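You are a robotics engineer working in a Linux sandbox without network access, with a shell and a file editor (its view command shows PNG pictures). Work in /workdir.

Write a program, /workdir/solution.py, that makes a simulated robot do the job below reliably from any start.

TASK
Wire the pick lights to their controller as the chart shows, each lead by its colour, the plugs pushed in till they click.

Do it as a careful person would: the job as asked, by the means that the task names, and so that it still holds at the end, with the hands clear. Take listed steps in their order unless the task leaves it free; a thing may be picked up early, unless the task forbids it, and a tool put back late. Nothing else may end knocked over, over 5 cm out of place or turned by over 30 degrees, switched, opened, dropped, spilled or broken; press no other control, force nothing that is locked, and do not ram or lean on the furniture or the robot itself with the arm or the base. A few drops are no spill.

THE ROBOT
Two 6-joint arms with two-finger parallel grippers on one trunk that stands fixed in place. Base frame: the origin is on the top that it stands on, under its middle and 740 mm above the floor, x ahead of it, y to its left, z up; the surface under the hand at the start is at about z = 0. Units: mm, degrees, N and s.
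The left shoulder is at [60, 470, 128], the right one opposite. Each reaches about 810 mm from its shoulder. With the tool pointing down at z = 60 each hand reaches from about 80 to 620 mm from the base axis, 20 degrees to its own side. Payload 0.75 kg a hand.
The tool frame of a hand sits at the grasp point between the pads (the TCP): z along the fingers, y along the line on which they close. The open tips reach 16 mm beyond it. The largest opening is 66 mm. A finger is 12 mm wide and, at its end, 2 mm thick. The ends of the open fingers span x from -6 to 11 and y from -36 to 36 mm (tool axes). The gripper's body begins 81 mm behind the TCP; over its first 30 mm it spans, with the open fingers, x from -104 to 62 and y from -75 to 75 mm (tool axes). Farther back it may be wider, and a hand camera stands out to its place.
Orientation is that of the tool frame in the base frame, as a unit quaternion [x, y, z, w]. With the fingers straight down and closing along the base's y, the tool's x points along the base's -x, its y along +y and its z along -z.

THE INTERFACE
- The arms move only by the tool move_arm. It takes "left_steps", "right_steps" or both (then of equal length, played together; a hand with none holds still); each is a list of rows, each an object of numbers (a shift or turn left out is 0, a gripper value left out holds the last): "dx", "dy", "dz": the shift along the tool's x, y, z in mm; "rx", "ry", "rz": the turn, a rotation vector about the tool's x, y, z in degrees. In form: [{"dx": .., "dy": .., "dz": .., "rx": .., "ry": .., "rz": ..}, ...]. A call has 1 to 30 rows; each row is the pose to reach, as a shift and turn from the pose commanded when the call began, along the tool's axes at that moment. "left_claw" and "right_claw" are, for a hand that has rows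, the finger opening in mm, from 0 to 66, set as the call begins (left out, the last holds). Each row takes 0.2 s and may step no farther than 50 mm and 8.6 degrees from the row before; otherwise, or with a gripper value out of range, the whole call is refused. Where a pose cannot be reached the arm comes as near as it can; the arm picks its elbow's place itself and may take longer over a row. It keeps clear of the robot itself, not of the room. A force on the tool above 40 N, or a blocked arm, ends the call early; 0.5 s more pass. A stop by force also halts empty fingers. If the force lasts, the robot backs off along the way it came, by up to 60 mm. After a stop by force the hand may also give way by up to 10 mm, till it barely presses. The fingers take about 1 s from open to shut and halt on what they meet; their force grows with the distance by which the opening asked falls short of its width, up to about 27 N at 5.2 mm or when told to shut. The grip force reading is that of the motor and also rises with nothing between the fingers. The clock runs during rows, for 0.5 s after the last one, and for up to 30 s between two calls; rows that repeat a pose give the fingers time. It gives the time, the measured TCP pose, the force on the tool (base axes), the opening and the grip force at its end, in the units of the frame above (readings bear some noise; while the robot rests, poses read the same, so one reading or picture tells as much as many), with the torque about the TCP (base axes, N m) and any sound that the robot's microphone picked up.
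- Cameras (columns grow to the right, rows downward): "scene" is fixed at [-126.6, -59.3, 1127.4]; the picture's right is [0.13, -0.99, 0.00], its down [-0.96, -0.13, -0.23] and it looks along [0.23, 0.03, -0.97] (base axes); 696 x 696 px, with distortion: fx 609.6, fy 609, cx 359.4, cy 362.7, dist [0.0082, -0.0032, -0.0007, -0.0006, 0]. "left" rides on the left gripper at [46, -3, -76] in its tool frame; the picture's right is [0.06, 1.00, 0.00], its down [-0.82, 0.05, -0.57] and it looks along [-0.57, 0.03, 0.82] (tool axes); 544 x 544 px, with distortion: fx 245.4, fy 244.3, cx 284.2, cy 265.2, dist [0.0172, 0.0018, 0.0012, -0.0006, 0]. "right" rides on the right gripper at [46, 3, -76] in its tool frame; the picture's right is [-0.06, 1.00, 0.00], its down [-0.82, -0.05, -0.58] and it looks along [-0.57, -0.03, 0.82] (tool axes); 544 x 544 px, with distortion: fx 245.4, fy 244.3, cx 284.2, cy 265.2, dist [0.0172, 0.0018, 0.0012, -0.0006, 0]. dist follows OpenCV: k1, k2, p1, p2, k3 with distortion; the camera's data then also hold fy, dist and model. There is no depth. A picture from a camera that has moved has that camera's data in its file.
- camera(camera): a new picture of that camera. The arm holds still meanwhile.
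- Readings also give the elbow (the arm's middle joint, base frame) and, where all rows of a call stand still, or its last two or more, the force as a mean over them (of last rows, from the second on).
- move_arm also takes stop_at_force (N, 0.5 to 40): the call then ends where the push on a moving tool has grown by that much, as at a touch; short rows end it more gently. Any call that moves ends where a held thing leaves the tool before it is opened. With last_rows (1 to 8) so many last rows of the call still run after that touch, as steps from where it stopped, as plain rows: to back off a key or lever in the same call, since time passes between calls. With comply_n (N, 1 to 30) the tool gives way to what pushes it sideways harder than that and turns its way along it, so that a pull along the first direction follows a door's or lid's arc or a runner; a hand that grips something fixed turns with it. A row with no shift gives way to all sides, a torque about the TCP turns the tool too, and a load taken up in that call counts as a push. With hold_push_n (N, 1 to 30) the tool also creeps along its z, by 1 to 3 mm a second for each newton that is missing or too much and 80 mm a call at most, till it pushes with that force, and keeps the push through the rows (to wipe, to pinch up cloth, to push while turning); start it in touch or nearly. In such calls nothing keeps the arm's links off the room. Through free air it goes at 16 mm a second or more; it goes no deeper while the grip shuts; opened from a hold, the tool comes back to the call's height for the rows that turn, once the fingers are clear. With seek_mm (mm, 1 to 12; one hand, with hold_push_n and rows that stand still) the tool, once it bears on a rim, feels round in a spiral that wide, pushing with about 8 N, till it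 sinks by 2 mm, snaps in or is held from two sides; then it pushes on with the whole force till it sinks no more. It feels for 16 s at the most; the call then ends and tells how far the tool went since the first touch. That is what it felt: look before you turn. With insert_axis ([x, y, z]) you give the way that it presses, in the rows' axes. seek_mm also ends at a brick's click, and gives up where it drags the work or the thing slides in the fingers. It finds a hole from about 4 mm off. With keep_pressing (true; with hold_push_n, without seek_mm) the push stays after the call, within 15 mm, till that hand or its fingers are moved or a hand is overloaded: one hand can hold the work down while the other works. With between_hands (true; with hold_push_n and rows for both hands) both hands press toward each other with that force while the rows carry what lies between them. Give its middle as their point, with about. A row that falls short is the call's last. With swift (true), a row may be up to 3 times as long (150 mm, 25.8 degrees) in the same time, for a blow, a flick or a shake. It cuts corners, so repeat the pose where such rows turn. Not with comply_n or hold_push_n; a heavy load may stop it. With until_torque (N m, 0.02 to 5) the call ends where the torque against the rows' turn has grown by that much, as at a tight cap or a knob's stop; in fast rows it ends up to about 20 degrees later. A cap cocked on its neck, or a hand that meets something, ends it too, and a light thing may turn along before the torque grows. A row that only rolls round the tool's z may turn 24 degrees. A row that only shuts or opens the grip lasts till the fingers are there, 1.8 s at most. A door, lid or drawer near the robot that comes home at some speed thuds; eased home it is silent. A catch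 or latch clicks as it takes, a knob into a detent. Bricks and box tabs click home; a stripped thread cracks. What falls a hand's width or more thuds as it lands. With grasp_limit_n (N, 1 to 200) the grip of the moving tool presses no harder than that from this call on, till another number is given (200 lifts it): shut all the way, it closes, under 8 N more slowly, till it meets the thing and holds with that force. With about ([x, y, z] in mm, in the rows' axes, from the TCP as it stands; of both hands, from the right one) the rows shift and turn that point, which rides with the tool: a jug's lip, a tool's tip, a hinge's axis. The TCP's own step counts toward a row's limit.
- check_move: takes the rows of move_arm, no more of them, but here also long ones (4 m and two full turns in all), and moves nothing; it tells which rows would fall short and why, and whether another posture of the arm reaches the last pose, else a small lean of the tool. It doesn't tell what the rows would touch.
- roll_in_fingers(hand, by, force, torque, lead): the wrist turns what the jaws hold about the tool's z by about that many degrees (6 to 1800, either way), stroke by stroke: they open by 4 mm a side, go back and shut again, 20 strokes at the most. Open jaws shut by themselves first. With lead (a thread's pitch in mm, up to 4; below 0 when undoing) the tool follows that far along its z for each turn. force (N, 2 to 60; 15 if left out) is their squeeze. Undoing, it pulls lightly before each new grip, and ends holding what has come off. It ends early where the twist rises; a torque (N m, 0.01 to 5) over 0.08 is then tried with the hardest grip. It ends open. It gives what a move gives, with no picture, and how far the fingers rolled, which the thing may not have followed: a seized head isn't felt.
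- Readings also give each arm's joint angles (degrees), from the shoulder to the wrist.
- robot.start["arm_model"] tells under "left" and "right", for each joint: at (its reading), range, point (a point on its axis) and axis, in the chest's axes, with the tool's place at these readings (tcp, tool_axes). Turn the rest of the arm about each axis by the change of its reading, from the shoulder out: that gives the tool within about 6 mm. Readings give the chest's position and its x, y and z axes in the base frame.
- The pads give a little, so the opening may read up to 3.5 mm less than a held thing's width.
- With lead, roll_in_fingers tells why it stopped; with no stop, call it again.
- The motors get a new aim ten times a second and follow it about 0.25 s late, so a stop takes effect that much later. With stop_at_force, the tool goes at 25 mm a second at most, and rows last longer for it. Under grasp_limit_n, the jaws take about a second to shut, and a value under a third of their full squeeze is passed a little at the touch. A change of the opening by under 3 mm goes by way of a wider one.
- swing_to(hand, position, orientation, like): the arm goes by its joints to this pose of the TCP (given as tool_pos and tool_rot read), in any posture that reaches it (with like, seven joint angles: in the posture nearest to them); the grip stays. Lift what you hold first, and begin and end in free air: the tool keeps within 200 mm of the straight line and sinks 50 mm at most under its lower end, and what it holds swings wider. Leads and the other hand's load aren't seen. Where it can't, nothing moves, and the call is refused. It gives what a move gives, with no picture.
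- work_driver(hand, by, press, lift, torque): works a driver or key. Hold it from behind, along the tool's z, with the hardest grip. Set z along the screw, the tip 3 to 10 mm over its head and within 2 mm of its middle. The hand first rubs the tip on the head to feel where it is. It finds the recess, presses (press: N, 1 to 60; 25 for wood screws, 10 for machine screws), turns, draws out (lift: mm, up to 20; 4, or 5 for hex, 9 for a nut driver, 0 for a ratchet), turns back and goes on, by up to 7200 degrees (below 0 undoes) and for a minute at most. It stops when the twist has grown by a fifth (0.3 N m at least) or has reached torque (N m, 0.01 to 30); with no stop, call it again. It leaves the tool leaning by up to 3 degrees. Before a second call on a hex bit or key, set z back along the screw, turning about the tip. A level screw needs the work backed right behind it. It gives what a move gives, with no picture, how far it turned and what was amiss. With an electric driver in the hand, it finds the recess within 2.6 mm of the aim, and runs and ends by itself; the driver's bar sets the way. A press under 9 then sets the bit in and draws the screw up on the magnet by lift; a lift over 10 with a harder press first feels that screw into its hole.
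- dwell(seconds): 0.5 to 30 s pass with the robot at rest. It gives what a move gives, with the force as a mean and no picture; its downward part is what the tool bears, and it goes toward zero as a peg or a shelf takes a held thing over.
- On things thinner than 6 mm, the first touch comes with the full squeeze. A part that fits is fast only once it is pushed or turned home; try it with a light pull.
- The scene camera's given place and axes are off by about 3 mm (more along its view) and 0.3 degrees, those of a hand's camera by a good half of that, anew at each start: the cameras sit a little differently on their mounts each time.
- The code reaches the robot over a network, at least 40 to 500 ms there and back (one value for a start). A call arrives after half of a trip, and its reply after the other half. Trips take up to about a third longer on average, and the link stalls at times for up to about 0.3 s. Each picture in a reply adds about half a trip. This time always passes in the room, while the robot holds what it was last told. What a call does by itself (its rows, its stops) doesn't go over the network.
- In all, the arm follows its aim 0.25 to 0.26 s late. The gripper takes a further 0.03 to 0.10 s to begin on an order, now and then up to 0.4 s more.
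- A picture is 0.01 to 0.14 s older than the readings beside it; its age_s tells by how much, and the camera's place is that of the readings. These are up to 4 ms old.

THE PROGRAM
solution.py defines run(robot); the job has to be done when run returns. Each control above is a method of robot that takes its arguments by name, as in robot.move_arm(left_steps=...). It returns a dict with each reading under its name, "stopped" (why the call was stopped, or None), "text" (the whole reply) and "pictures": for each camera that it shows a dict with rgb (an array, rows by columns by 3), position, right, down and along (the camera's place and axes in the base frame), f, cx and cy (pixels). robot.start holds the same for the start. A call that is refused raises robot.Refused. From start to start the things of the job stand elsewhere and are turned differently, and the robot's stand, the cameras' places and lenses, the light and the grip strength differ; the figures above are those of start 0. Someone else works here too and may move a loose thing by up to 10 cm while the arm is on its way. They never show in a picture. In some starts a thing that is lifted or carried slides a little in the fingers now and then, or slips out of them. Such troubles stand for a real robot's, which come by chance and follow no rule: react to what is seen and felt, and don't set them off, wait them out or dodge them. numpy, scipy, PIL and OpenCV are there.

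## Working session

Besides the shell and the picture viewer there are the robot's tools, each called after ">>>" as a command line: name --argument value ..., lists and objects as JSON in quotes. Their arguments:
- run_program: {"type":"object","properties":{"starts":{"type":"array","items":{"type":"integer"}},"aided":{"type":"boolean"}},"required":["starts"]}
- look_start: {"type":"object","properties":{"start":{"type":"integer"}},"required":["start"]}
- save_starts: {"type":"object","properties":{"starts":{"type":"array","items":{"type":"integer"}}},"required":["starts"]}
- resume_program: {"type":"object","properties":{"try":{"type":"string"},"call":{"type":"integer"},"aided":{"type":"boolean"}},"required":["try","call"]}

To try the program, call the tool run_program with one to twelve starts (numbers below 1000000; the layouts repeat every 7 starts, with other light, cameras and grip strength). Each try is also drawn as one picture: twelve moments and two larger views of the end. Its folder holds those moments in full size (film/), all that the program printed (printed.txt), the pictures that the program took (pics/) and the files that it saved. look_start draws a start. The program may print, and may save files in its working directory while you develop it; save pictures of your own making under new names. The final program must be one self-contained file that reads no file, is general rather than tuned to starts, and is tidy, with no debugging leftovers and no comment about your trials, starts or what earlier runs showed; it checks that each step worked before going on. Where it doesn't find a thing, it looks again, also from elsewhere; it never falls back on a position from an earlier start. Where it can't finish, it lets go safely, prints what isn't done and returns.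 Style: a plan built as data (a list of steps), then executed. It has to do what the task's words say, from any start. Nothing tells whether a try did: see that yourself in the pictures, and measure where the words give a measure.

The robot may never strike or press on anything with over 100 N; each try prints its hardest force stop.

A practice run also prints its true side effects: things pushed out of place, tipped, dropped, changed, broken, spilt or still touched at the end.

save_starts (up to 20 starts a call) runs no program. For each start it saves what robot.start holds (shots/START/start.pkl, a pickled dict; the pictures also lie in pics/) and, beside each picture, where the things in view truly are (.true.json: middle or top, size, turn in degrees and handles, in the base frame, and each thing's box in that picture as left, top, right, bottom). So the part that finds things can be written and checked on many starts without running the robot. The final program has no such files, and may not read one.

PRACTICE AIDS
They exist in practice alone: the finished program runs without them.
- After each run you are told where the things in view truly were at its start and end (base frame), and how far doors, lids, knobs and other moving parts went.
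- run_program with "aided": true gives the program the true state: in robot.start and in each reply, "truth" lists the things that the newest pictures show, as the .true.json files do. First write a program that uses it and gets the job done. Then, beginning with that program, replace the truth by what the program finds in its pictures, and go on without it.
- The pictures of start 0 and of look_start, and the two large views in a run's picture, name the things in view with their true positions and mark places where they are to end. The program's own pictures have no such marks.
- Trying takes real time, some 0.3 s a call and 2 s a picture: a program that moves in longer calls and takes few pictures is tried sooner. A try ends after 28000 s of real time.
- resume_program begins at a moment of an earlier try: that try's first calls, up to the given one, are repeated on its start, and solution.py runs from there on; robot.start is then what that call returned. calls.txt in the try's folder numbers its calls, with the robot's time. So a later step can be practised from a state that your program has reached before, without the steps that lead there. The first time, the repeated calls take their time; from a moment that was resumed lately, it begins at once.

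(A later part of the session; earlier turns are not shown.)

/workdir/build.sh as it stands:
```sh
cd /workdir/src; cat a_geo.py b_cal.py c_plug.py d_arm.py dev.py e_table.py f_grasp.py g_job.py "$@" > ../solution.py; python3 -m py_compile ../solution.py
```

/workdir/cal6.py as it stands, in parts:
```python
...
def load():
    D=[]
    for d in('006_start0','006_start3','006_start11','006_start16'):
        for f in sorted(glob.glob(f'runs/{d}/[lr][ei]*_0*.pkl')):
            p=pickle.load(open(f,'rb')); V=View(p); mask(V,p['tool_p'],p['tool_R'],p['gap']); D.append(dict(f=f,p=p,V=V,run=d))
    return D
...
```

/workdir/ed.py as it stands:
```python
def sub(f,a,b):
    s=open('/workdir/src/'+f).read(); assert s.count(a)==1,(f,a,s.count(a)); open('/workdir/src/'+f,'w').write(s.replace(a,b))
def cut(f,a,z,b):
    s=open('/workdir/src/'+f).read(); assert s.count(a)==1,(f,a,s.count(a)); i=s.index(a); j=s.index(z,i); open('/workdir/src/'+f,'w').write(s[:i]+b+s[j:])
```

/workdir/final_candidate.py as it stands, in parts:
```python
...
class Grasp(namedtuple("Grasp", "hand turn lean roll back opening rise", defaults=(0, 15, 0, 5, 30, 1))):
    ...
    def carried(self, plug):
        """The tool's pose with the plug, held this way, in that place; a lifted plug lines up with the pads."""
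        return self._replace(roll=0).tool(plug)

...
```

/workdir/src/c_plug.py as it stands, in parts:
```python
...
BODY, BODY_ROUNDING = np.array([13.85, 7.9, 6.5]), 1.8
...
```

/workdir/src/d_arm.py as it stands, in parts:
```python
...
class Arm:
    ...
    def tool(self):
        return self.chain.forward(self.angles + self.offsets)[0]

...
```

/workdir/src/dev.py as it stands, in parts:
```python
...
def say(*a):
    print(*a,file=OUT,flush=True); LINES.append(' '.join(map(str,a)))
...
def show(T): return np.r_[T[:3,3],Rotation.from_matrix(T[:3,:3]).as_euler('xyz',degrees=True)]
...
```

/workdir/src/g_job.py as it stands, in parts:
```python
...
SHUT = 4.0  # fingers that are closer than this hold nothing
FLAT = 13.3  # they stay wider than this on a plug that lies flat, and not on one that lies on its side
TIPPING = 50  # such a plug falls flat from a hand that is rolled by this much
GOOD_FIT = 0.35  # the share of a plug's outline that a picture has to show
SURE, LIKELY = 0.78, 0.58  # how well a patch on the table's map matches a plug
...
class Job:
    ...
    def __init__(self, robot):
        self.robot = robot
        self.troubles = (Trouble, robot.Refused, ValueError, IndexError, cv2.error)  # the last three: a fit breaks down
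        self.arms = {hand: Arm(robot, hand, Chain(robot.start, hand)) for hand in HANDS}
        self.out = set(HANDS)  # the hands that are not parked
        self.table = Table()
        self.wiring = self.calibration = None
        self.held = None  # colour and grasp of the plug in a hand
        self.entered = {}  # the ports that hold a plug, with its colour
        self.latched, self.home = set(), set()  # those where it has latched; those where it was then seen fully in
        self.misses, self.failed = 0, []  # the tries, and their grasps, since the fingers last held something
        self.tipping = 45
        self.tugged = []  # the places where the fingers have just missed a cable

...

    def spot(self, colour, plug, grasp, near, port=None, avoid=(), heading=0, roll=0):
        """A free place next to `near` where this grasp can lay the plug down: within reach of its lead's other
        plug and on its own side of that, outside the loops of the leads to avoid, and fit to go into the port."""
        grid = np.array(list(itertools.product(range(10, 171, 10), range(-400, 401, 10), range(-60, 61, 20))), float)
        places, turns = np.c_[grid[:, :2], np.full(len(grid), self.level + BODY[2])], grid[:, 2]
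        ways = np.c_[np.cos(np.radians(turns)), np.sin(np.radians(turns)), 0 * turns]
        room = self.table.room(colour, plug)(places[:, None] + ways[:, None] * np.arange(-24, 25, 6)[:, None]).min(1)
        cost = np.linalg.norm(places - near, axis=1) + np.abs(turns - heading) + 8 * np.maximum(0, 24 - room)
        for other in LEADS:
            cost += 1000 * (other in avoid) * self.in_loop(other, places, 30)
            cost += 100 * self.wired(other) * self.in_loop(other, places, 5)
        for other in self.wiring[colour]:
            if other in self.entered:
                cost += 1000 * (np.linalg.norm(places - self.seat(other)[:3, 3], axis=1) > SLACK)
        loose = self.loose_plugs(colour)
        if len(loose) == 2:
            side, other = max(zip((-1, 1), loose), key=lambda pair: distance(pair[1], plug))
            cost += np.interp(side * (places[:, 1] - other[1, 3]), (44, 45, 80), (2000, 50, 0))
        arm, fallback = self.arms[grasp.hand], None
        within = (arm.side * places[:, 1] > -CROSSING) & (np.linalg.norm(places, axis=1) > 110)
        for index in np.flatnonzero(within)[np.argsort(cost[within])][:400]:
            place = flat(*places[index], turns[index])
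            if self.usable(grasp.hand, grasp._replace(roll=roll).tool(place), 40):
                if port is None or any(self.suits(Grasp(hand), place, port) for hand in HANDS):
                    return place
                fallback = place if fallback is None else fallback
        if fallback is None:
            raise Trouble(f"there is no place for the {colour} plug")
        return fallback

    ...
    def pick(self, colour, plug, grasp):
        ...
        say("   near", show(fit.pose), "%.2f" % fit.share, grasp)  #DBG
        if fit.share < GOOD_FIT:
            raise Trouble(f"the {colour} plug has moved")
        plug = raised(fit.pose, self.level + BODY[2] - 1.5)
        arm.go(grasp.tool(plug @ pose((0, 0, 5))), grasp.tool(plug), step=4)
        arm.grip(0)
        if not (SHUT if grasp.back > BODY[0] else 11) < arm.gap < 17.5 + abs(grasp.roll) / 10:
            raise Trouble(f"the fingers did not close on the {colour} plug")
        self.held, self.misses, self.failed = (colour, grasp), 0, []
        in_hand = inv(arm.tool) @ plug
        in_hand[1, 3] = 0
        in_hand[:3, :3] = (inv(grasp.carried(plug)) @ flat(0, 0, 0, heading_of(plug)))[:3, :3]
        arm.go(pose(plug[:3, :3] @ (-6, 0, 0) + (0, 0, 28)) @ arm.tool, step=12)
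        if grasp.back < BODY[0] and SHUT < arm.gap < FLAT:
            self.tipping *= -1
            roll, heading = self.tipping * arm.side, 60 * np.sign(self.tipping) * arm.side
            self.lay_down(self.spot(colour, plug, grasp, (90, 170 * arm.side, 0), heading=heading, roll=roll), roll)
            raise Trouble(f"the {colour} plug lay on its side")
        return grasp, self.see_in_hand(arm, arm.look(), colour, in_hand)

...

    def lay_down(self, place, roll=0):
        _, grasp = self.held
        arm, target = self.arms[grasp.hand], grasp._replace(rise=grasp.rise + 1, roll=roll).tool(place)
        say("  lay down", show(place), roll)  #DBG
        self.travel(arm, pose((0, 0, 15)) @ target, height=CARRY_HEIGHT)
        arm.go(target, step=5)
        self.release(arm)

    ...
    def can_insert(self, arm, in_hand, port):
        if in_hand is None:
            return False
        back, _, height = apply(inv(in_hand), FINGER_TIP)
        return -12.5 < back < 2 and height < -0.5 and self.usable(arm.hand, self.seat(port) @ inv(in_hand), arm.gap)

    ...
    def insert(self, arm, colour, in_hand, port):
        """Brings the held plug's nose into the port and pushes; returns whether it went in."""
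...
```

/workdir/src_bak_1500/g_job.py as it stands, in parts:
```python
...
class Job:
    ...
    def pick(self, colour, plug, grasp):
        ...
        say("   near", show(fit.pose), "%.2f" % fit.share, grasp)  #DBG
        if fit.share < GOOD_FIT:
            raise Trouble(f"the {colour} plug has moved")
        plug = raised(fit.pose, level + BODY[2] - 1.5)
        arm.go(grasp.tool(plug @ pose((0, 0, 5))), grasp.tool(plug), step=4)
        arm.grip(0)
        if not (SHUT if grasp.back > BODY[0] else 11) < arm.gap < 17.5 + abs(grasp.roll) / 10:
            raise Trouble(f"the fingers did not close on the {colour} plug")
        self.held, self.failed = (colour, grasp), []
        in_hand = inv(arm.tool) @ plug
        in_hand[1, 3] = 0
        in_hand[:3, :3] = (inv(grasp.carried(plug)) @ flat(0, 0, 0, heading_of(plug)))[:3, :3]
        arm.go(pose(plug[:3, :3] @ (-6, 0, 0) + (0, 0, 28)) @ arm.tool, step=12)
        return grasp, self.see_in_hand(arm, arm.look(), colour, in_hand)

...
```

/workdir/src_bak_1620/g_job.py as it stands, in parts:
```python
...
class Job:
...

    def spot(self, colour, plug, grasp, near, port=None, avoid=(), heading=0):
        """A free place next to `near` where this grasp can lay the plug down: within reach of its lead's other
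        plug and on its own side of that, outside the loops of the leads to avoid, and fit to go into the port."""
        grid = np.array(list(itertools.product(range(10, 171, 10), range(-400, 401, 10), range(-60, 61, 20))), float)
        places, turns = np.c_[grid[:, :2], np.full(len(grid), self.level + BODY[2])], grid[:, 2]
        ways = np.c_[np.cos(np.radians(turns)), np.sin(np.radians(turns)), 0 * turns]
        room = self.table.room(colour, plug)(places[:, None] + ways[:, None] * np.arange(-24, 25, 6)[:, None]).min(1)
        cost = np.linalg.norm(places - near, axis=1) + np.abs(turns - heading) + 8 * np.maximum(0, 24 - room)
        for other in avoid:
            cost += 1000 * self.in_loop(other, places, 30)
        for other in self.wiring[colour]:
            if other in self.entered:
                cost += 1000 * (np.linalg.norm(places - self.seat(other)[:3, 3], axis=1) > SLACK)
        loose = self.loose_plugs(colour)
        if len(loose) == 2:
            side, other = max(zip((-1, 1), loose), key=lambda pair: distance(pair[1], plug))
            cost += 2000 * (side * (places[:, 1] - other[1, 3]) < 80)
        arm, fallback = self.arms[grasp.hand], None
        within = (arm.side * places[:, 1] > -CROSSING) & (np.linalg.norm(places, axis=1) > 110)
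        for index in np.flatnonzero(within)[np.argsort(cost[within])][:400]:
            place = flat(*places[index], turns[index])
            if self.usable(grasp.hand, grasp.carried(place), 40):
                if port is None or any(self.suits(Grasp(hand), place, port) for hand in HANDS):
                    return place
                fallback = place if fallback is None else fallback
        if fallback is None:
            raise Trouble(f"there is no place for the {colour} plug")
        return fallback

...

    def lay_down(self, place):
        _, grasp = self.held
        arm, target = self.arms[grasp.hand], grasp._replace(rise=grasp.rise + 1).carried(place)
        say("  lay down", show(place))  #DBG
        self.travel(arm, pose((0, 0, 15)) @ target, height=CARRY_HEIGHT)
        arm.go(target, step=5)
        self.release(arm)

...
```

```bash
cd /workdir; cat src/d_arm.py src/dev.py src/faults.py src/f_grasp.py src/c_plug.py
```

```text
# ---------------------------------------------------------------- moving an arm

# Friction holds each joint back by about this much from where it is told to go.
JOINT_LAG = np.array([0.2, 0.6, 0.47, 0.2, 0.25, 0.22])
JOINT_STIFFNESS = np.array([1.05, 15, 12, 1.05, 2.1, 0.14])  # N m for each degree
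ELBOW_ROOM = {"left": 180, "right": 72}  # how far an elbow may swing out sideways; on the right is a wall
WORK_BEND, LEAST_BEND = 37, 28  # how much an elbow is bent at the least: at work, and on its way
WRIST = 197  # how far the wrist lies behind the grasp point
ROW_KEYS = ("dx", "dy", "dz", "rx", "ry", "rz")


class Trouble(Exception):
    """A step did not work."""


def hand_pose(place, heading=0.0, lean=0.0, roll=0.0):
    """The tool pointing down, its camera facing along the heading and its fingers leaning that way."""
    return flat(*place, heading) @ pose(turn=(roll, 0, 0)) @ pose(turn=(0, 180 - lean, 0))


def hand_heading(tool):
    return np.degrees(np.arctan2(-tool[0, 1], tool[1, 1]))


def between(first, last, share):
    """A pose between two poses of a hand; its heading turns by way of straight ahead, never of straight back."""
    headings = hand_heading(first), hand_heading(last)
    first, last = (moved(tool, np.r_[np.zeros(5), -heading]) for tool, heading in zip((first, last), headings))
    tool = moved(first, share * difference(last, first))
    return moved(tool, np.r_[np.zeros(5), np.interp(share, (0, 1), headings)])


def raised(tool, height):
    return pose((0, 0, max(0, height - tool[2, 3]))) @ tool


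class Arm:
    """Moves one arm in true poses, making up for its joint offsets and its friction."""

    def __init__(self, robot, hand, chain):
        self.robot, self.hand, self.chain = robot, hand, chain
        self.side = 1 if hand == "left" else -1
        self.calibration = None
        self.clicked = False
        self.read(robot.start)
        self.lead = np.zeros(6)  # the commanded joint angles less the ones that are read

    def read(self, reply):
        value = lambda name: np.array(reply[f"{self.hand}_{name}"], float)
        self.reading = frame(value("tool_pos"), Rotation.from_quat(value("tool_rot")))
        self.angles = value("joint angles")[JOINTS]
        refined = self.chain.solve(self.reading, self.angles) if self.angles[2] > 20 else None
        self.angles = self.angles if refined is None else refined
        self.gap = float(value("finger_gap"))
        self.force = value("wrist_force")  #DBG
        self.clicked |= any(sound in str(reply.get("heard")) for sound in ("snap", "click"))
        self.reply = reply  #DBG

    @property
    def offsets(self):
        return self.calibration.offsets(self.hand) if self.calibration else np.zeros(6)

    @property
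    def tool(self):
        return self.chain.forward(self.angles + self.offsets)[0]

    def cramped(self, angles):
        return self.side * (self.chain.elbow(angles) - self.chain.points[0])[1] > ELBOW_ROOM[self.hand]

    def reaches(self, target):
        """Whether the arm takes this pose with its elbow bent and every joint well within its range."""
        x, y, _ = apply(target, (0, 0, -WRIST)) - self.chain.points[0]
        swing = np.degrees(np.arctan2(y, x))
        seed = np.array([-self.side * swing, 10, 100, 0, 65, -self.side * (swing - hand_heading(target))])
        angles = self.chain.solve(target, seed)
        return (angles is not None and np.abs(angles - seed).max() < 80 and not self.cramped(angles)
                and angles[2] > WORK_BEND and (np.abs(angles - self.chain.limits.T) > 8).all()
                and (self.chain.limits[:, 0] < angles).all() and (angles < self.chain.limits[:, 1]).all())

    def posture(self, target, angles):
        """Joint angles for the target; the tool leans as far as a cramped or a stretched elbow needs."""
        across = np.cross((0, 0, 1), target[:3, 3] - self.chain.points[0])
        axis = unit(across) if np.linalg.norm(across) < 400 else -unit(across)
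        for tilt in range(40):
            found = self.chain.solve(moved(target, np.r_[0, 0, 0, tilt * axis]), angles)
            if found is not None and found[2] > LEAST_BEND and not self.cramped(found):
                return np.clip(found, *(self.chain.limits + (4, -4)).T)
        raise Trouble(f"the {self.hand} arm cannot reach {target[:3, 3].round()}")

    def go(self, *targets, step=30.0, claw=None, hold=0):
        """Moves in straight lines through the given poses."""
        here, angles, offsets = self.tool, self.angles, self.offsets
        turned, lead, commands = angles, self.lead, []
        for target in targets:
            change = difference(target, here)
            count = int(np.ceil(max(1e-3, np.linalg.norm(change[:3]) / step, np.linalg.norm(change[3:]) / 7)))
            for i in range(1, count + 1):
                angles = self.posture(moved(here, change * i / count), angles + offsets) - offsets
                moving = np.abs(angles - turned) > 0.04
                lead = np.where(moving, np.sign(angles - turned) * JOINT_LAG, lead)
                turned = np.where(moving, angles, turned)
                commands.append(angles + lead)
            here = target
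        began = self.angles
        self.send(commands + commands[-1:] * hold, claw)
        travel = np.abs(self.angles - began)
        self.lead = np.where(travel > 5, lead, np.where(travel > 0.12, (self.lead + lead) / 2, self.lead))
        note(self, here)  #DBG
        if distance(self.tool, here) > 14:
            self.lead = lead
            raise Trouble(f"the {self.hand} hand did not get to {here[:3, 3].round()}")

    def press(self, target, line, force):
        """Goes toward the target with the joints' springs wound up so as to push along the x axis of `line`."""
        angles = self.posture(target, self.angles + self.offsets)
        point, way = line[:3, 3], line[:3, 0]
        onward = self.posture(pose(4 * np.sign(force) * way) @ target, angles) - angles
        torques = np.degrees(self.chain.forward(angles)[1].T @ np.r_[way, np.cross(point, way)]) * force / 1000
        start = self.angles + self.lead
        end = angles - self.offsets + np.clip(onward / 0.1, -1, 1) * JOINT_LAG + torques / JOINT_STIFFNESS
        self.send([start + (end - start) * share for share in (0.35, 0.7, 1)], None)
        note(self, target, force)  #DBG

    def bend(self):
        """Draws in an arm that is stretched out; the hand keeps its height and its tilt."""
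        if self.angles[2] < LEAST_BEND - 4:
            angles = self.angles + (WORK_BEND + 8 - self.angles[2]) * np.array([0, -0.55, 1, 0, -0.45, 0])
            tool = self.chain.forward(angles)[0]
            self.read(self.robot.swing_to(hand=self.hand, position=tool[:3, 3].tolist(),
                                          orientation=Rotation.from_matrix(tool[:3, :3]).as_quat().tolist(),
                                          like=np.insert(angles, 2, 0).tolist()))
            self.lead = np.clip(angles - self.angles, -1, 1)
            note(self, tool)  #DBG
            if self.angles[2] < LEAST_BEND:
                raise Trouble(f"the {self.hand} arm is still stretched out")

    def grip(self, opening):
        """Moves the fingers alone."""
        self.send([self.angles + self.lead] * 6, opening)
        note(self, self.tool)  #DBG

    def send(self, commands, claw):
        """Plays joint commands as rows, in as few calls as the limits allow."""
        start, steps = self.angles + self.lead, []
        for before, after in zip([start] + commands, commands):
            change = difference(self.chain.forward(after)[0], self.chain.forward(before)[0])
            count = int(max(np.linalg.norm(change[:3]) / 45, np.linalg.norm(change[3:]) / 8)) + 1
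            steps += [before + (after - before) * i / count for i in range(1, count + 1)]
        for first in range(0, len(steps), 30):
            origin = inv(self.chain.forward(start)[0])
            rows = [origin @ self.chain.forward(angles)[0] for angles in steps[first:first + 30]]
            call = {self.hand + "_steps": [dict(zip(ROW_KEYS, difference(row, np.eye(4)).tolist())) for row in rows]}
            if claw is not None:
                call[self.hand + "_claw"] = float(claw)
            reply = self.robot.move_arm(**call)
            self.read(reply)
            start = steps[first + len(rows) - 1]
            self.lead = start - self.angles
            if "out of reach" in reply["text"] and np.abs(self.lead).max() > 1:
                self.lead = np.zeros(6)
                start = self.angles
            if reply["stopped"]:
                self.lead = np.zeros(6)
                note(self, self.tool)  #DBG
                raise Trouble(reply["stopped"])

    def look(self):
        view = View(self.robot.camera(camera=self.hand)["pictures"][self.hand])
        view.hand, view.angles, view.gap = self.hand, self.angles, self.gap
        view.mount = inv(self.reading) @ view.read_pose
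        hide_fingers(view, self.reading, self.gap)
        if self.calibration:
            self.calibration.place(view)
        keep(view)  #DBG
        return view


import pickle, time, sys
np.set_printoptions(precision=1,suppress=True,linewidth=200)
OUT=open('log.txt','w'); LOG=[]; NV=[0]; LINES=[]
def say(*a):
    print(*a,file=OUT,flush=True); LINES.append(' '.join(map(str,a)))
def note(s,target,force=None):
    r=s.reply; f=sys._getframe(2); tag=f.f_code.co_name+('<'+f.f_back.f_code.co_name if f.f_code.co_name=='travel' else '')
    extra=[l for l in r['text'].split('\n') if not l.startswith(('left_','right_','chest','time_s','left joints','right joints','hardest','stops so'))]
    if len(LOG)>650: pickle.dump(LOG,open('log.pkl','wb')); raise SystemError('too long')
    LOG.append(dict(hand=s.hand,tag=tag,target=target,tool=s.tool,lead=s.lead,angles=s.angles,force=force,F=s.force,gap=s.gap,t=r['time_s'],extra=extra))
    say('%.0f'%r['time_s'],s.hand[0],tag,'' if force is None else force,target[:3,3].round(),'err',difference(s.tool,target),'F',s.force.round(),'gap',s.gap,*['!! '+e[:200] for e in extra])
def keep(v):
    d={k:getattr(v,k) for k in('pose','read_pose','focal','centre','dist','hand','angles','gap','mount','tool') if hasattr(v,k)}; d['png']=cv2.imencode('.png',v.rgb)[1]
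    pickle.dump(d,open('v%03d.pkl'%NV[0],'wb')); v.n=NV[0]; say('   view',NV[0]); NV[0]+=1
def keepmap(t):
    m=t.maps; im=np.dstack([m['blue'],m['green']*.7+m['yellow'],m['red']+m['yellow']])[::-1,::-1]
    cv2.imwrite('map%03d.png'%(NV[0]-1),(im.clip(0,1)*255).astype(np.uint8))
def show(T): return np.r_[T[:3,3],Rotation.from_matrix(T[:3,:3]).as_euler('xyz',degrees=True)]
def limit(job):
    if sum('TROUBLE' in l and 'INJECTED' not in l for l in LINES)>9: summary(job); raise SystemError('too many troubles')
def summary(job):
    pickle.dump(LOG,open('log.pkl','wb'))
    c=lambda w:sum(w in l for l in LINES)
    print('picks',c('  pick '),'touches',c('   touch'),'shoves',c(' shove ')//2,'troubles',c('TROUBLE'),'pulls',c('  pull ')//4,'views',NV[0])




# practice only: fault injection
MODE = dict(drop=0.05, scramble=0, blind=0.0, tug=2, side=2)
_run = run
def run(robot):
    rng = np.random.default_rng(int(abs(sum(robot.start['right_tool_pos']) * 1000 + sum(robot.start['left_tool_pos']) * 77)))
    if rng.random() < MODE['blind']:
        print('blind')
        old = Job.overviews
        def overviews(self):
            g = old(self); next(g); pairs = list(g)
            b = np.array([[278,274],[278,114],[278,-56],[278,-226],[278,-386.]])
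            print([''.join('-B'[find_buttons(v) is not None] + '-C'[bool(read_chart(v, b))] + ' ' for v in p) for p in pairs])
            yield from pairs
        Job.overviews = overviews
    old_travel = Job.travel; drops = [0]
    def travel(self, arm, target, height=TRAVEL_HEIGHT, claw=None):
        if self.held and self.held[1].hand == arm.hand and sys._getframe(1).f_code.co_name != 'let_go' and rng.random() < MODE['drop'] and drops[0] < 4 and self.faults:
            drops[0] += 1
            share = rng.uniform(0.1, 1.0)
            mid = between(raised(arm.tool, height), raised(target, height), share)
            while mast_clearance(mid, arm.gap) < 25: mid[0, 3] += 5
            old_travel(self, arm, mid, height)
            arm.grip(24); arm.grip(0)
            raise Trouble('INJECTED drop %s %s' % (self.held[0], mid[:3, 3].round()))
        return old_travel(self, arm, target, height, claw)
    Job.travel = travel; Job.faults = True
    old_plan = Job.wiring_plan
    def wiring_plan(self):
        self.faults = False
        for colour in rng.permutation(LEADS)[:MODE['scramble']]:
            colour = str(colour)
            try:
                plugs = [p for p in self.find_plugs(colour) if self.handy(p)]
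                if not plugs: continue
                plug = plugs[rng.integers(len(plugs))]
                with self.table.changing(colour):
                    grasp, _ = self.pick(colour, plug, next(self.grasps(plug)))
                    for _ in range(300):
                        place = flat(*(plug[:2, 3] + rng.uniform(-130, 130, 2)), rng.uniform(10, 50), rng.uniform(-100, 100))
                        if place[0, 3] > -30 and self.usable(grasp.hand, grasp.carried(place), 40): break
                    print('scramble', colour, show(place)[[0, 1, 2, 5]])
                    self.travel(self.arms[grasp.hand], grasp.carried(place), height=CARRY_HEIGHT)
                    self.release(self.arms[grasp.hand])
            except Trouble as t:
                print('scramble trouble', t); self.let_go()
        for colour in rng.permutation(LEADS)[:MODE['side']]:
            colour = str(colour)
            try:
                plugs = [p for p in self.find_plugs(colour) if self.handy(p) and p[0, 3] < 190]
                if not plugs: continue
                plug = plugs[rng.integers(len(plugs))]
                with self.table.changing(colour):
                    grasp, _ = self.pick(colour, plug, next(self.grasps(plug)))
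                    arm = self.arms[grasp.hand]
                    ok = [t for t in (grasp._replace(rise=9, roll=r).tool(plug) for r in rng.permutation([58, -58])) if self.usable(grasp.hand, t, 30)]
                    print('side', colour, show(plug)[[0, 1, 5]], len(ok))
                    if ok:
                        self.travel(arm, ok[0], height=CARRY_HEIGHT); self.release(arm)
                    else: self.lay_down(plug)
            except Trouble as t:
                print('side trouble', t); self.let_go()
        for colour in rng.permutation(LEADS)[:MODE['tug']]:
            colour = str(colour)
            try:
                posts = np.array([[0, 0, 0], [60, 470, 0], [60, -470, 0]])
                plug = min(self.find_plugs(colour), key=lambda p: np.linalg.norm(p[:3, 3] - posts, axis=1).min())
                if plug[0, 3] > 135: continue
                with self.table.changing(colour):
                    done = self.tug(colour, plug)
                print('forced tug', colour, show(plug)[[0, 1, 5]], done, '->', [show(p)[[0, 1, 5]] for p in self.find_plugs(colour)])
            except Trouble as t:
                print('tug trouble', t); self.let_go()
        if MODE['scramble'] or MODE['tug']:
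            for hand in HANDS: self.look_at_table(self.arms[hand], *TABLE_LOOKS[0])
        self.faults = True
        return old_plan(self)
    Job.wiring_plan = wiring_plan
    _run(robot)
# ---------------------------------------------------------------- ways to hold a plug

FINGER_TIP = np.array([4.0, 0, 16])  # the middle of the fingers' ends, in the tool's frame


class Grasp(namedtuple("Grasp", "hand turn lean roll back opening rise", defaults=(0, 15, 0, 5, 30, 1))):
    """The fingertips pinch a plug's sides `back` behind its middle and end `rise` above its underside."""

    def tool(self, plug):
        tilt = hand_pose((0, 0, 0), heading_of(plug) + self.turn, self.lean, self.roll)
        corners = apply(tilt, list(itertools.product((-5.2, 5.2), (-self.opening / 2, self.opening / 2), [0])))
        tips = apply(flat(*plug[:3, 3], heading_of(plug)), (-self.back, 0, self.rise - BODY[2] - corners[:, 2].min()))
        return pose(tips) @ tilt @ pose(-FINGER_TIP)

    def carried(self, plug):
        """The tool's pose with the plug, held this way, in that place; a lifted plug lines up with the pads."""
        return self._replace(roll=0).tool(plug)

    @property
    def firm(self):
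        """Whether a plug held this way can be pushed into a port."""
        return self.turn == 0 and 5 <= self.lean and abs(self.roll) <= 10 and self.rise < 3 and self.back < 12


# Turn, lean and roll of the hand, the handiest first.
TILTS = sorted(itertools.product((0, 180), (15, 6, 25, -5, -20), (0, 10, -10, 20, -20, 30, -30)),
               key=lambda tilt: tilt[0] / 60 + abs(tilt[1] - 15) / 10 + abs(tilt[2]) / 8)
# Back, opening and rise of the fingers, the best first: the last two reach over a cable and take the boot.
PINCHES = [(5, 30, 1), (5, 23, 1), (1, 23, 1), (9, 23, 1), (5, 26, 5.5), (19, 20, 1)]


def gripper_points(opening):
    fingers = [(x, opening / 2 + thick * side, z) for side in (0, 1) for z, thick, ends in
               ((16, 2, (-1.3, 9.2)), (-15, 11, (-13, 21)), (-47, 20, (-24, 32))) for x in ends]
    body = [(x, y * side, z) for side in (0, 0.5, 1) for z in (-72, -111)
            for x, y in ((-104, 30), (-32, 75), (32, 75), (72, 22))]
    points = np.array(fingers + body)
    return np.vstack([points, points * (1, -1, 1)])


def mast_clearance(tool, opening):
    points = apply(tool, gripper_points(opening))
    return (np.linalg.norm(points[:, :2], axis=1) - np.interp(points[:, 2], (60, 70, 110, 130), (52, 38, 38, 25))).min()


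def base_clearance(tool, opening, shoulder):
    return np.linalg.norm((apply(tool, gripper_points(opening)) - shoulder)[:, :2], axis=1).min() - 92


def rail_clearance(tool, opening, rail):
    """How far the hand keeps from the boxes and from the chart behind them."""
    x, _, z = apply(inv(rail) @ tool, gripper_points(opening)).T
    return min(np.maximum(-x, z - 88).min(), np.maximum(80 - x, z - 265).min())


def free_pinch(view, plug, grasp, failed):
    """The grasp with its fingers set where no other lead lies under them or between them and the plug."""
    taken = np.max([view.mask(colour) for colour in LEADS], 0) * (1 - plug_patch(view, plug, 1.2))

    def cost(rank):
        back, opening, rise = PINCHES[rank]
        inner = 9 if back < BODY[0] else 5.5
        spots = [(x - back, side * y, 2.5 - BODY[2]) for x in range(-7, 8) for side in (-1, 1)
                 for y in np.arange(inner, opening / 2 + 3.5)]
        covered = sample(taken, view.project(apply(flat(*plug[:3, 3], heading_of(plug)), spots))[None]).sum()
        tried = sum(other[-3:] == PINCHES[rank] for other in failed)
        return rank + 6 * tried + (min(covered, 4) + covered / 15 if rise > 3 else min(covered, 20))

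    back, opening, rise = PINCHES[min(range(len(PINCHES)) if abs(grasp.roll) <= 10 else range(1, 4), key=cost)]
    return grasp._replace(back=back, opening=opening, rise=rise)


# ---------------------------------------------------------------- plugs

# A plug's frame lies in the middle of its coloured body; x points to the nose, z to the side with the tab.
BODY, BODY_ROUNDING = np.array([13.85, 7.9, 6.5]), 1.8
NOSE, BOOT, BOOT_RADII = 13.0, 10.0, (4.8, 3.35)
TIP = BODY[0] + NOSE
ON_SIDE = pose((0, 0, BODY[1] - BODY[2]), (90, 0, 0))


def plug_outline(plug, eye):
    """Edge rows of the outline that a plug's body and boot show to an eye."""
    eye, core, rows = apply(inv(plug), eye), BODY - BODY_ROUNDING, []
    for axis, count in ((0, 12), (1, 7), (2, 4)):
        along, others = np.eye(3)[axis], [i for i in range(3) if i != axis]
        for signs in itertools.product((-1, 1), repeat=2):
            corner = np.zeros(3)
            corner[others] = signs
            out = unit(np.cross(along, corner * core - eye))
            out *= np.sign(out @ corner)
            if (out * corner >= 0).all():
                rows += [np.r_[(corner + t * along) * core + BODY_ROUNDING * out, out, along]
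                         for t in np.linspace(-0.92, 0.92, count)]
    for sign, t in itertools.product((-1, 1), np.linspace(0.35, 0.95, 5)):
        out = sign * unit(np.cross((1, 0, 0), eye))
        rows.append(np.r_[(-BODY[0] - BOOT * t, 0, 0) + out * np.interp(t, (0, 1), BOOT_RADII), out, 1, 0, 0])
    return placed(plug, np.array(rows))


def plug_patch(view, plug, margin):
    """A mask of the pixels that a plug covers."""
    corners = np.array(list(itertools.product((-1, 1), repeat=3))) * (BODY + margin)
    boot = corners * (1, 0.55, 0.6) - (BOOT, 0, 0)
    patch = np.zeros(view.gray.shape, np.uint8)
    for points in (apply(plug, corners), apply(plug, boot)):
        if (view.local(points)[:, 2] > 20).all():
            cv2.fillConvexPoly(patch, cv2.convexHull(view.project(points).round().astype(np.int32)), 1)
    return patch


def trace_plug(view, colour, plug, reach):
    """Where the picture has the edge of that colour, across each point of the plug's outline."""
    edges = plug_outline(plug, view.pose[:3, 3])
    pixels, normals = view.normals(edges)
    offsets = np.arange(-reach - 2.5, reach + 2.6, 0.5)
    line = (pixels[:, None] + normals[:, None] * offsets[:, None]).clip(-9, 9999)
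    inside, light = sample(view.mask(colour), line, cv2.INTER_LINEAR), sample(view.light, line)
    strength = np.linalg.norm(light[:, 6:-4] - light[:, 4:-6], axis=2)
    offset, _, good = peaks(strength, inside[:, :-10] - inside[:, 10:] > 0.6, offsets[5:-5])
    good &= (pixels.min(1) > 5) & (pixels.max(1) < min(view.gray.shape) - 6)
    return edges[good, :3], (pixels + normals * offset[:, None])[good], normals[good], len(edges)


Fit = namedtuple("Fit", "pose share")


def fit_plug(views, colour, guess, spread):
    """Fits a plug's pose to its outlines; spread says how sure the guess is, along its own axes."""
    plug, prior = guess, np.diag(np.array(spread, float) ** -2)
    for reach in (16, 12, 8, 6, 4, 3, 2, 2):
        traces = [trace_plug(view, colour, plug, reach) for view in views]
        errors, slopes = zip(*(view.misfit(*trace[:3]) for view, trace in zip(views, traces)))
        error, slope = np.concatenate(errors), np.vstack(slopes) @ own_twists(plug)
        away, rest = difference(inv(guess) @ plug, np.eye(4)), error
        for _ in range(3):
            weights = 1 / (1 + (rest / (0.25 * reach)) ** 2) / 0.4 ** 2
            information = slope.T * weights @ slope + prior
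            change = -np.linalg.solve(information, slope.T * weights @ error + prior @ away)
            rest = error + slope @ change
        plug = plug @ pose(change[:3], change[3:])
    share = (np.abs(rest) < 0.7).sum() / sum(trace[3] for trace in traces)
    return Fit(plug, share)


def fit_lying_plug(views, colour, guess, turn):
    """Fits a plug on the table; one that lies on its side gets the pose that it would have lying flat."""
    fit = fit_plug(views, colour, guess, (5, 5, 1.5, 5, 5, turn))
    if fit.share < 0.6:
        other = fit_plug(views, colour, guess @ ON_SIDE, (5, 1.5, 5, 5, turn, 5))
        if other.share > fit.share + 0.1:
            return Fit(other.pose @ inv(ON_SIDE), other.share)
    return fit
```

```bash
cd /workdir; python3 - <<'E'
from ed import *
f='g_job.py'
sub(f,"TIPPING = 50  # such a plug falls flat from a hand that is rolled by this much\n","")
sub(f,"        self.tipping = 45\n","")
cut(f,"        if grasp.back < BODY[0] and SHUT < arm.gap < FLAT:","        return grasp, self.see_in_hand","")
sub(f,"avoid=(), heading=0, roll=0):","avoid=(), heading=0):")
sub(f,"grasp._replace(roll=roll).tool(place), 40)","grasp.carried(place), 40)")
sub(f,"def lay_down(self, place, roll=0):","def lay_down(self, place):")
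sub(f,"grasp._replace(rise=grasp.rise + 1, roll=roll).tool(place)","grasp._replace(rise=grasp.rise + 1).carried(place)")
sub(f,'say("  lay down", show(place), roll)','say("  lay down", show(place))')
sub(f,"        if in_hand is None:\n            return False\n        back","        if in_hand is None or arm.gap < FLAT:\n            return False\n        back")
sub(f,"        self.held, self.misses, self.failed = (colour, grasp), 0, []\n","        self.held, self.failed = (colour, grasp), []\n        if arm.gap > FLAT or grasp.back > BODY[0]:\n            self.misses = 0\n")
E
grep -n "misses" src/g_job.py; sed -i 's/^MODE = .*/MODE = dict(drop=0.03, scramble=0, blind=0.0, tug=3, side=0)/' src/faults.py; sh build.sh faults.py; cat lg.sh; ls runs | tail -30
```

```text
39:        self.misses, self.failed = 0, []  # the tries, and their grasps, since the fingers last held something
249:        self.misses += 1
280:            self.misses = 0
412:        self.misses, self.failed = 0, []
473:            if self.misses >= 3 or not self.handy(plug):
474:                if self.misses < 6 and port != other_port and distance(plug, other) < 150 and self.handy(other):
sed 's/Grasp(hand=//; s/turn=//; s/lean=//; s/roll=//; s/back=//; s/opening=//; s/rise=//; s/  */ /g; s/\[ /[/g; s/ \]/]/g; s/\. / /g; s/\.\]/]/g' | cut -c1-${1:-170}
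029_start207
029_start208
029_start209
029_start210
029_start211
030_start300
030_start301
030_start302
030_start303
030_start304
030_start305
030_start306
031_start140
031_start141
031_start142
031_start143
031_start144
031_start145
031_start146
032_start140
032_start141
032_start142
032_start143
032_start144
032_start145
032_start146
033_start145
034_start148
035_start148
036_start148
```

```bash
cd /workdir; python3 - <<'E'
import pickle,glob,numpy as np,sys
sys.path.insert(0,'.')
from scipy.spatial.transform import Rotation
rows=[]
for f in sorted(glob.glob('runs/03[0-2]_*/log.pkl')):
    L=pickle.load(open(f,'rb'))
    for i,e in enumerate(L):
        if e['force'] is None:
            d=e['tool'][:3,3]-e['target'][:3,3]
            rows.append((np.linalg.norm(d),f.split('/')[1],i,e['hand'],e['tag'],e['target'][:3,3].round(),d.round(1),L[i-1]['tag']))
rows.sort(key=lambda r:-r[0])
print(len(rows),np.percentile([r[0] for r in rows],[50,90,99]))
for r in rows[:25]: print('%.1f'%r[0],*r[1:])
E
```

```text
4736 [1.88174916 4.01627547 7.19219136]
47.3 032_start141 43 right travel<travel [   8. -328.   34.] [ 1.3 -0.2 47.3] travel<travel
38.6 031_start145 33 right travel<travel [ -15. -340.   33.] [ 3.1  0.2 38.5] travel<travel
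23.0 031_start142 32 right travel<travel [  21. -311.   37.] [ 1.2 -0.6 23. ] travel<travel
17.1 032_start145 0 left park [274.  43. 252.] [  1.6  -2.9 -16.7] travel<travel
16.8 031_start145 0 left park [274.  43. 252.] [  1.8  -3.3 -16.3] travel<travel
16.7 031_start143 0 left park [275.  42. 251.] [  0.9  -2.8 -16.4] travel<travel
16.6 032_start143 0 left park [275.  42. 251.] [  1.1  -2.7 -16.3] travel<travel
13.4 030_start306 218 left travel<check_port [205. -57.  70.] [ -1.1   2.6 -13.1] release
11.5 030_start304 272 left travel<check_port [202. 113.  71.] [-4.3  3.9 -9.9] travel<park
11.1 031_start143 32 left tug [25. 77. 16.] [-0.1  0.2 11.1] travel<travel
11.0 032_start140 235 left travel<travel [137. -95.  36.] [ -4.   -1.2 -10.2] pick
11.0 030_start301 213 left travel<check_port [204. 110.  71.] [ 0.1  6.5 -8.8] travel<park
10.9 030_start304 193 right travel<pick [159. -84.  61.] [ -1.1  -3.3 -10.3] travel<park
10.6 030_start302 243 right travel<pick [164.  11.  61.] [ 0.4 -3.6 -9.9] travel<park
10.5 032_start140 314 left travel<travel [204. 110.  71.] [ 2.6  4.1 -9.3] travel<travel
10.0 032_start144 245 left travel<travel [199. 113.  69.] [-0.1  4.8 -8.8] travel<travel
9.9 030_start302 296 left travel<check_port [199. 113.  71.] [-1.4  3.6 -9.1] travel<park
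9.8 032_start146 261 left travel<travel [204. 113.  70.] [-0.4  5.7 -7.9] travel<travel
9.7 032_start140 149 left travel<travel [148.  75.  62.] [ 2.8  3.5 -8.6] travel<travel
9.7 032_start142 264 left travel<travel [200. 113.  70.] [-0.8  5.4 -8. ] travel<travel
9.6 031_start145 265 left travel<travel [204. 113.  70.] [-1.4  4.4 -8.4] travel<travel
9.4 031_start141 229 right release [122.  91.  48.] [-0.1 -0.3 -9.4] release
9.4 032_start145 291 left travel<travel [204. 112.  70.] [ 0.5  4.6 -8.2] travel<travel
9.3 031_start144 235 left travel<travel [199. 113.  70.] [-0.8  5.1 -7.7] travel<travel
9.1 032_start143 216 right travel<travel [ 160. -100.   61.] [ 8.  -2.1 -4. ] travel<travel
```

```bash
cd /workdir; for r in 032_start141 031_start145 031_start142; do echo == $r; grep -n -m1 -B6 -A4 "TROUBLE\|tug trouble\|!! stopped\|!!.*force" runs/$r/log.txt | sh lg.sh 260; grep -n -m3 -A4 "  tug" runs/$r/log.txt | sh lg.sh 260; cat runs/$r/printed.txt | head -8 | cut -c1-220; done
```

```text
== 032_start141
687-732 r pick [161 10 47] err [0.1 0.1 -3.7 -0.1 0.1 0] F [1 1 -4] gap 14.9
688- view 118
689- in hand [3.8 -0 0 -0.7 3.4 0.6] tips [-7.7 0.2 -5.4] 0.75
690-735 r travel<travel [165 -35 72] err [0.7 -0.7 -1.8 -0.2 -0 0.1] F [1 7 -2] gap 14.9
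691-738 r travel<insert [166 -35 70] err [0 0 0 0 -0 0] F [-1 2 1] gap 23.9
692-741 r travel<insert [166 -36 70] err [0 0 0 0 -0 -0] F [-0 0 0] gap 0.0
693:TROUBLE Trouble('INJECTED drop blue [165 -35 72]')
694-743 r release [166 -36 70] err [0 0 0 0 -0 -0] F [-0 -0 0] gap 26.1
695-744 r release [166 -36 95] err [-1 0.8 1.3 0.2 0.1 -0.3] F [-0 0 -4] gap 26.1
696-747 r travel<travel [135 -175 205] err [-0.2 -2.4 1.6 0.7 0.1 -0.1] F [0 6 -0] gap 66.1
697- view 119
98: tug green [131 15 6.3 0 0 -20] at [15.5 99 6.3 0 0 -110] by [57.6 39.8] 'left', 0, 25, 0, 5, 30, 1)
99-116 l travel<travel [17 102 37] err [-0.2 0.8 -1.6 0.5 -0.8 -0.5] F [-1 -0 3] gap 29.6
100-118 l tug [17 102 17] err [1.8 0.6 2 -0.1 0.1 0.2] F [2 9 20] gap 30.3
101-120 l tug [19 102 19] err [0 0 0 0 0 -0] F [1 7 15] gap 2.7
102-123 l tug [74 142 27] err [-0.5 0.1 -2.3 -0.2 0.3 0.3] F [-0 -6 -3] gap 2.6
--
129: tug yellow [98 -346.5 6.3 0 0 -10] at [17 -331.5 6.3 0 0 -20] by [-13 68.8] 'right', 180, -20, 0, 5, 30, 1)
130-153 r travel<travel [8 -328 34] err [1.3 -0.2 47.3 0.5 -0.9 -0.3] F [1 0 2] gap 29.8 !! right hand out of reach, approached as far as the arm can: row 27 (row 27: the arm would meet the robot's body; short by 21.0 mm and 0.0 degrees)
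131-155 r release [10 -329 80] err [0 0 0 0 -0 0] F [-0 -1 2] gap 25.8
132-156 r release [10 -329 105] err [-1.3 0.9 1.3 0.1 0.5 0.5] F [-1 0 -4] gap 25.8
133-163 r travel<travel [250 -430 225] err [-0.6 0.3 -3.7 0.4 1.2 -0.2] F [-2 -1 -2] gap 25.8
side green [132.5  13.5 -20. ] 0
forced tug green [131.  15. -20.] True -> [array([194. ,  85.5, -50. ]), array([152. ,   1.5, -50. ])]
tug trouble the right hand did not get to [   8. -328.   34.]
Trouble at the step 'plug in both ends of the blue lead': INJECTED drop blue [165. -35.  72.]
All four leads are wired as the chart shows, and every plug has latched.
picks 16 touches 8 shoves 0 troubles 1 pulls 0 views 134
== 031_start145
119- match [-8.5 118.5 -120] 0.94
120- match [53 136.5 -10] 0.94
121- match [132.5 112.5 -30] 0.70
122- tug green [96.5 27 5.9 0 0 -30] at [-8.5 118.5 5.9 0 0 -120] by [49 50] 'left', 0, 15, 0, 5, 30, 1)
123-160 l travel<travel [-8 119 36] err [2.9 1.4 0.2 0.2 -1 -0.2] F [0 -1 2] gap 30.0
124-162 l tug [-8 119 16] err [2.9 -1 3.5 -0.3 -0 0.3] F [2 9 21] gap 30.3
125:164 l grip [-8 118 19] err [0 0 0 0 0 0] F [0 -2 -1] gap 16.2 !! stopped in row 1 (left hand): the force on the tool passed its limit at 40 N (the readings are from after the stop); the commanded pose is now the measured one
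126-166 l release [-8 119 19] err [0 0 0 -0 -0 -0] F [1 2 0] gap 26.0
127-168 l release [-8 119 44] err [0 1.3 -1.2 0.5 0 -0.2] F [0 -0 -4] gap 26.0
128-173 l travel<travel [135 175 205] err [0 0.9 -1.8 0.3 0.1 0.4] F [-0 4 -3] gap 66.2
129- view 23
68: tug blue [68 144 5.9 0 0 0] at [-20.5 138 5.9 0 0 0] by [-5.8 69.8] 'left', 0, 15, 0, 5, 30, 1)
69-96 l travel<travel [-21 138 36] err [0.9 3.5 -1.7 0.2 -0.8 -0.3] F [-1 -1 2] gap 29.9
70-97 l tug [-21 138 16] err [1.1 -0.7 3.4 -0.2 0 0.4] F [1 6 18] gap 29.2
71-100 l tug [-20 137 19] err [0 0 0 0 -0 -0] F [1 7 17] gap 3.4
72-102 l tug [-27 208 26] err [-0.1 -1.9 -2.8 0.1 0.1 0.3] F [-3 -5 -2] gap 3.1
--
99: tug yellow [105.5 -345 5.9 0 0 0] at [-5.5 -342 5.9 0 0 -10] by [-11.4 69.1] 'right', 180, -20, 0, 5, 30, 1)
100-134 r travel<travel [-15 -340 33] err [3.1 0.2 38.5 0.5 -0.9 0.6] F [0 1 3] gap 29.9 !! right hand out of reach, approached as far as the arm can: row 3 (row 3: the arm would meet the robot's body; short by 13.0 mm and 0.0 degrees)
101-136 r release [-11 -341 71] err [0 0 0 -0 0 0] F [1 0 3] gap 26.0
102-137 r release [-11 -341 96] err [-0 -0.8 0.9 0.1 0.4 -0.3] F [0 1 -3] gap 26.0
103- match [182 -123 -30] 0.96
--
122: tug green [96.5 27 5.9 0 0 -30] at [-8.5 118.5 5.9 0 0 -120] by [49 50] 'left', 0, 15, 0, 5, 30, 1)
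123-160 l travel<travel [-8 119 36] err [2.9 1.4 0.2 0.2 -1 -0.2] F [0 -1 2] gap 30.0
124-162 l tug [-8 119 16] err [2.9 -1 3.5 -0.3 -0 0.3] F [2 9 21] gap 30.3
125-164 l grip [-8 118 19] err [0 0 0 0 0 0] F [0 -2 -1] gap 16.2 !! stopped in row 1 (left hand): the force on the tool passed its limit at 40 N (the readings are from after the stop); the commanded pose is now the measured one
126-166 l release [-8 119 19] err [0 0 0 -0 -0 -0] F [1 2 0] gap 26.0
forced tug blue [ 68. 144.   0.] True -> [array([ 60.5, 238.5, -30. ]), array([ 54.5, 178.5, -20. ])]
tug trouble the right hand did not get to [ -15. -340.   33.]
tug trouble stopped in row 1 (left hand): the force on the tool passed its limit at 40 N (the readings are from after the stop); the commanded pose is now the measured one
All four leads are wired as the chart shows, and every plug has latched.
picks 12 touches 9 shoves 0 troubles 0 pulls 0 views 116
== 031_start142
459-422 l pick [126 107 46] err [-1 -0.2 -1.3 0.2 0.3 0] F [0 -1 -4] gap 15.1
460- view 78
461- in hand [-0.2 -0.4 0.5 -0.2 0.7 0.2] tips [-4.6 0.4 -5.6] 0.79
462-425 l travel<travel [163 112 72] err [0.4 -0 -1.1 0 -0 -0] F [0 -6 -2] gap 15.1
463-427 l travel<insert [164 113 71] err [0 0 0 -0 -0 -0] F [1 -4 -2] gap 24.0
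464-429 l travel<insert [164 113 71] err [0 0 0 -0 0 -0] F [0 -4 -1] gap 0.2
465:TROUBLE Trouble('INJECTED drop red [163 112 72]')
466-431 l release [164 113 71] err [0 0 0 -0 0 -0] F [0 -3 -1] gap 25.9
467-433 l release [164 113 96] err [-0.7 0.7 -0 -0 0.1 -0] F [1 -0 -4] gap 25.9
468-436 l travel<travel [135 175 205] err [-1.1 0.4 1.7 -0.3 0.3 -0.3] F [-0 -0 -3] gap 66.0
469- view 79
68: tug red [110 -39 6.4 0 0 10] at [-13 -103.5 6.4 0 0 -90] by [46.3 -52.5] 'right', 180, 25, 0, 5, 30, 1)
69-85 r travel<travel [-13 -107 37] err [1.2 -0.7 -0.7 -0.1 -0.7 0.3] F [-1 -0 2] gap 29.8
70-86 r tug [-13 -107 17] err [3.7 0.7 1 0.4 -0.7 -0.2] F [2 -9 17] gap 29.0
71-89 r tug [-17 -106 18] err [0 0 0 0 0 0] F [-3 -3 10] gap 3.4
72-91 r tug [33 -159 27] err [-0.1 0.9 -1 0.5 0.5 -0.1] F [-3 5 -2] gap 3.4
--
105: tug yellow [128 -319.5 6.4 0 0 0] at [24.5 -312 6.4 0 0 -10] by [-6.4 69.7] 'right', 0, 25, 0, 5, 30, 1)
106-114 r travel<travel [21 -311 37] err [1.2 -0.6 23 -0.1 -0.5 -0.3] F [0 -0 2] gap 30.2 !! right hand out of reach, approached as far as the arm can: row 15 (row 15: the arm would meet the robot's body; short by 23.0 mm and 0.0 degrees)
107-116 r release [23 -312 59] err [0 0 0 0 -0 0] F [-0 1 2] gap 25.8
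108-118 r release [23 -312 84] err [-0.2 0.1 1.8 0.5 0.4 0] F [0 2 -5] gap 25.8
109-122 r travel<travel [250 -430 225] err [-0.4 1.6 -4.2 0.6 1.2 0.1] F [-2 -1 -3] gap 25.8
forced tug red [110. -39.  10.] True -> [array([126.5, -36. ,  50. ]), array([ 155., -120.,   50.])]
tug trouble the right hand did not get to [  21. -311.   37.]
Trouble at the step 'plug in both ends of the red lead': INJECTED drop red [163. 112.  72.]
Trouble at the step 'plug in both ends of the blue lead': stopped in row 3 (left hand): the held thing left the tool; the commanded pose is now the measured one
All four leads are wired as the chart shows, and every plug has latched.
picks 16 touches 8 shoves 0 troubles 2 pulls 0 views 129
```

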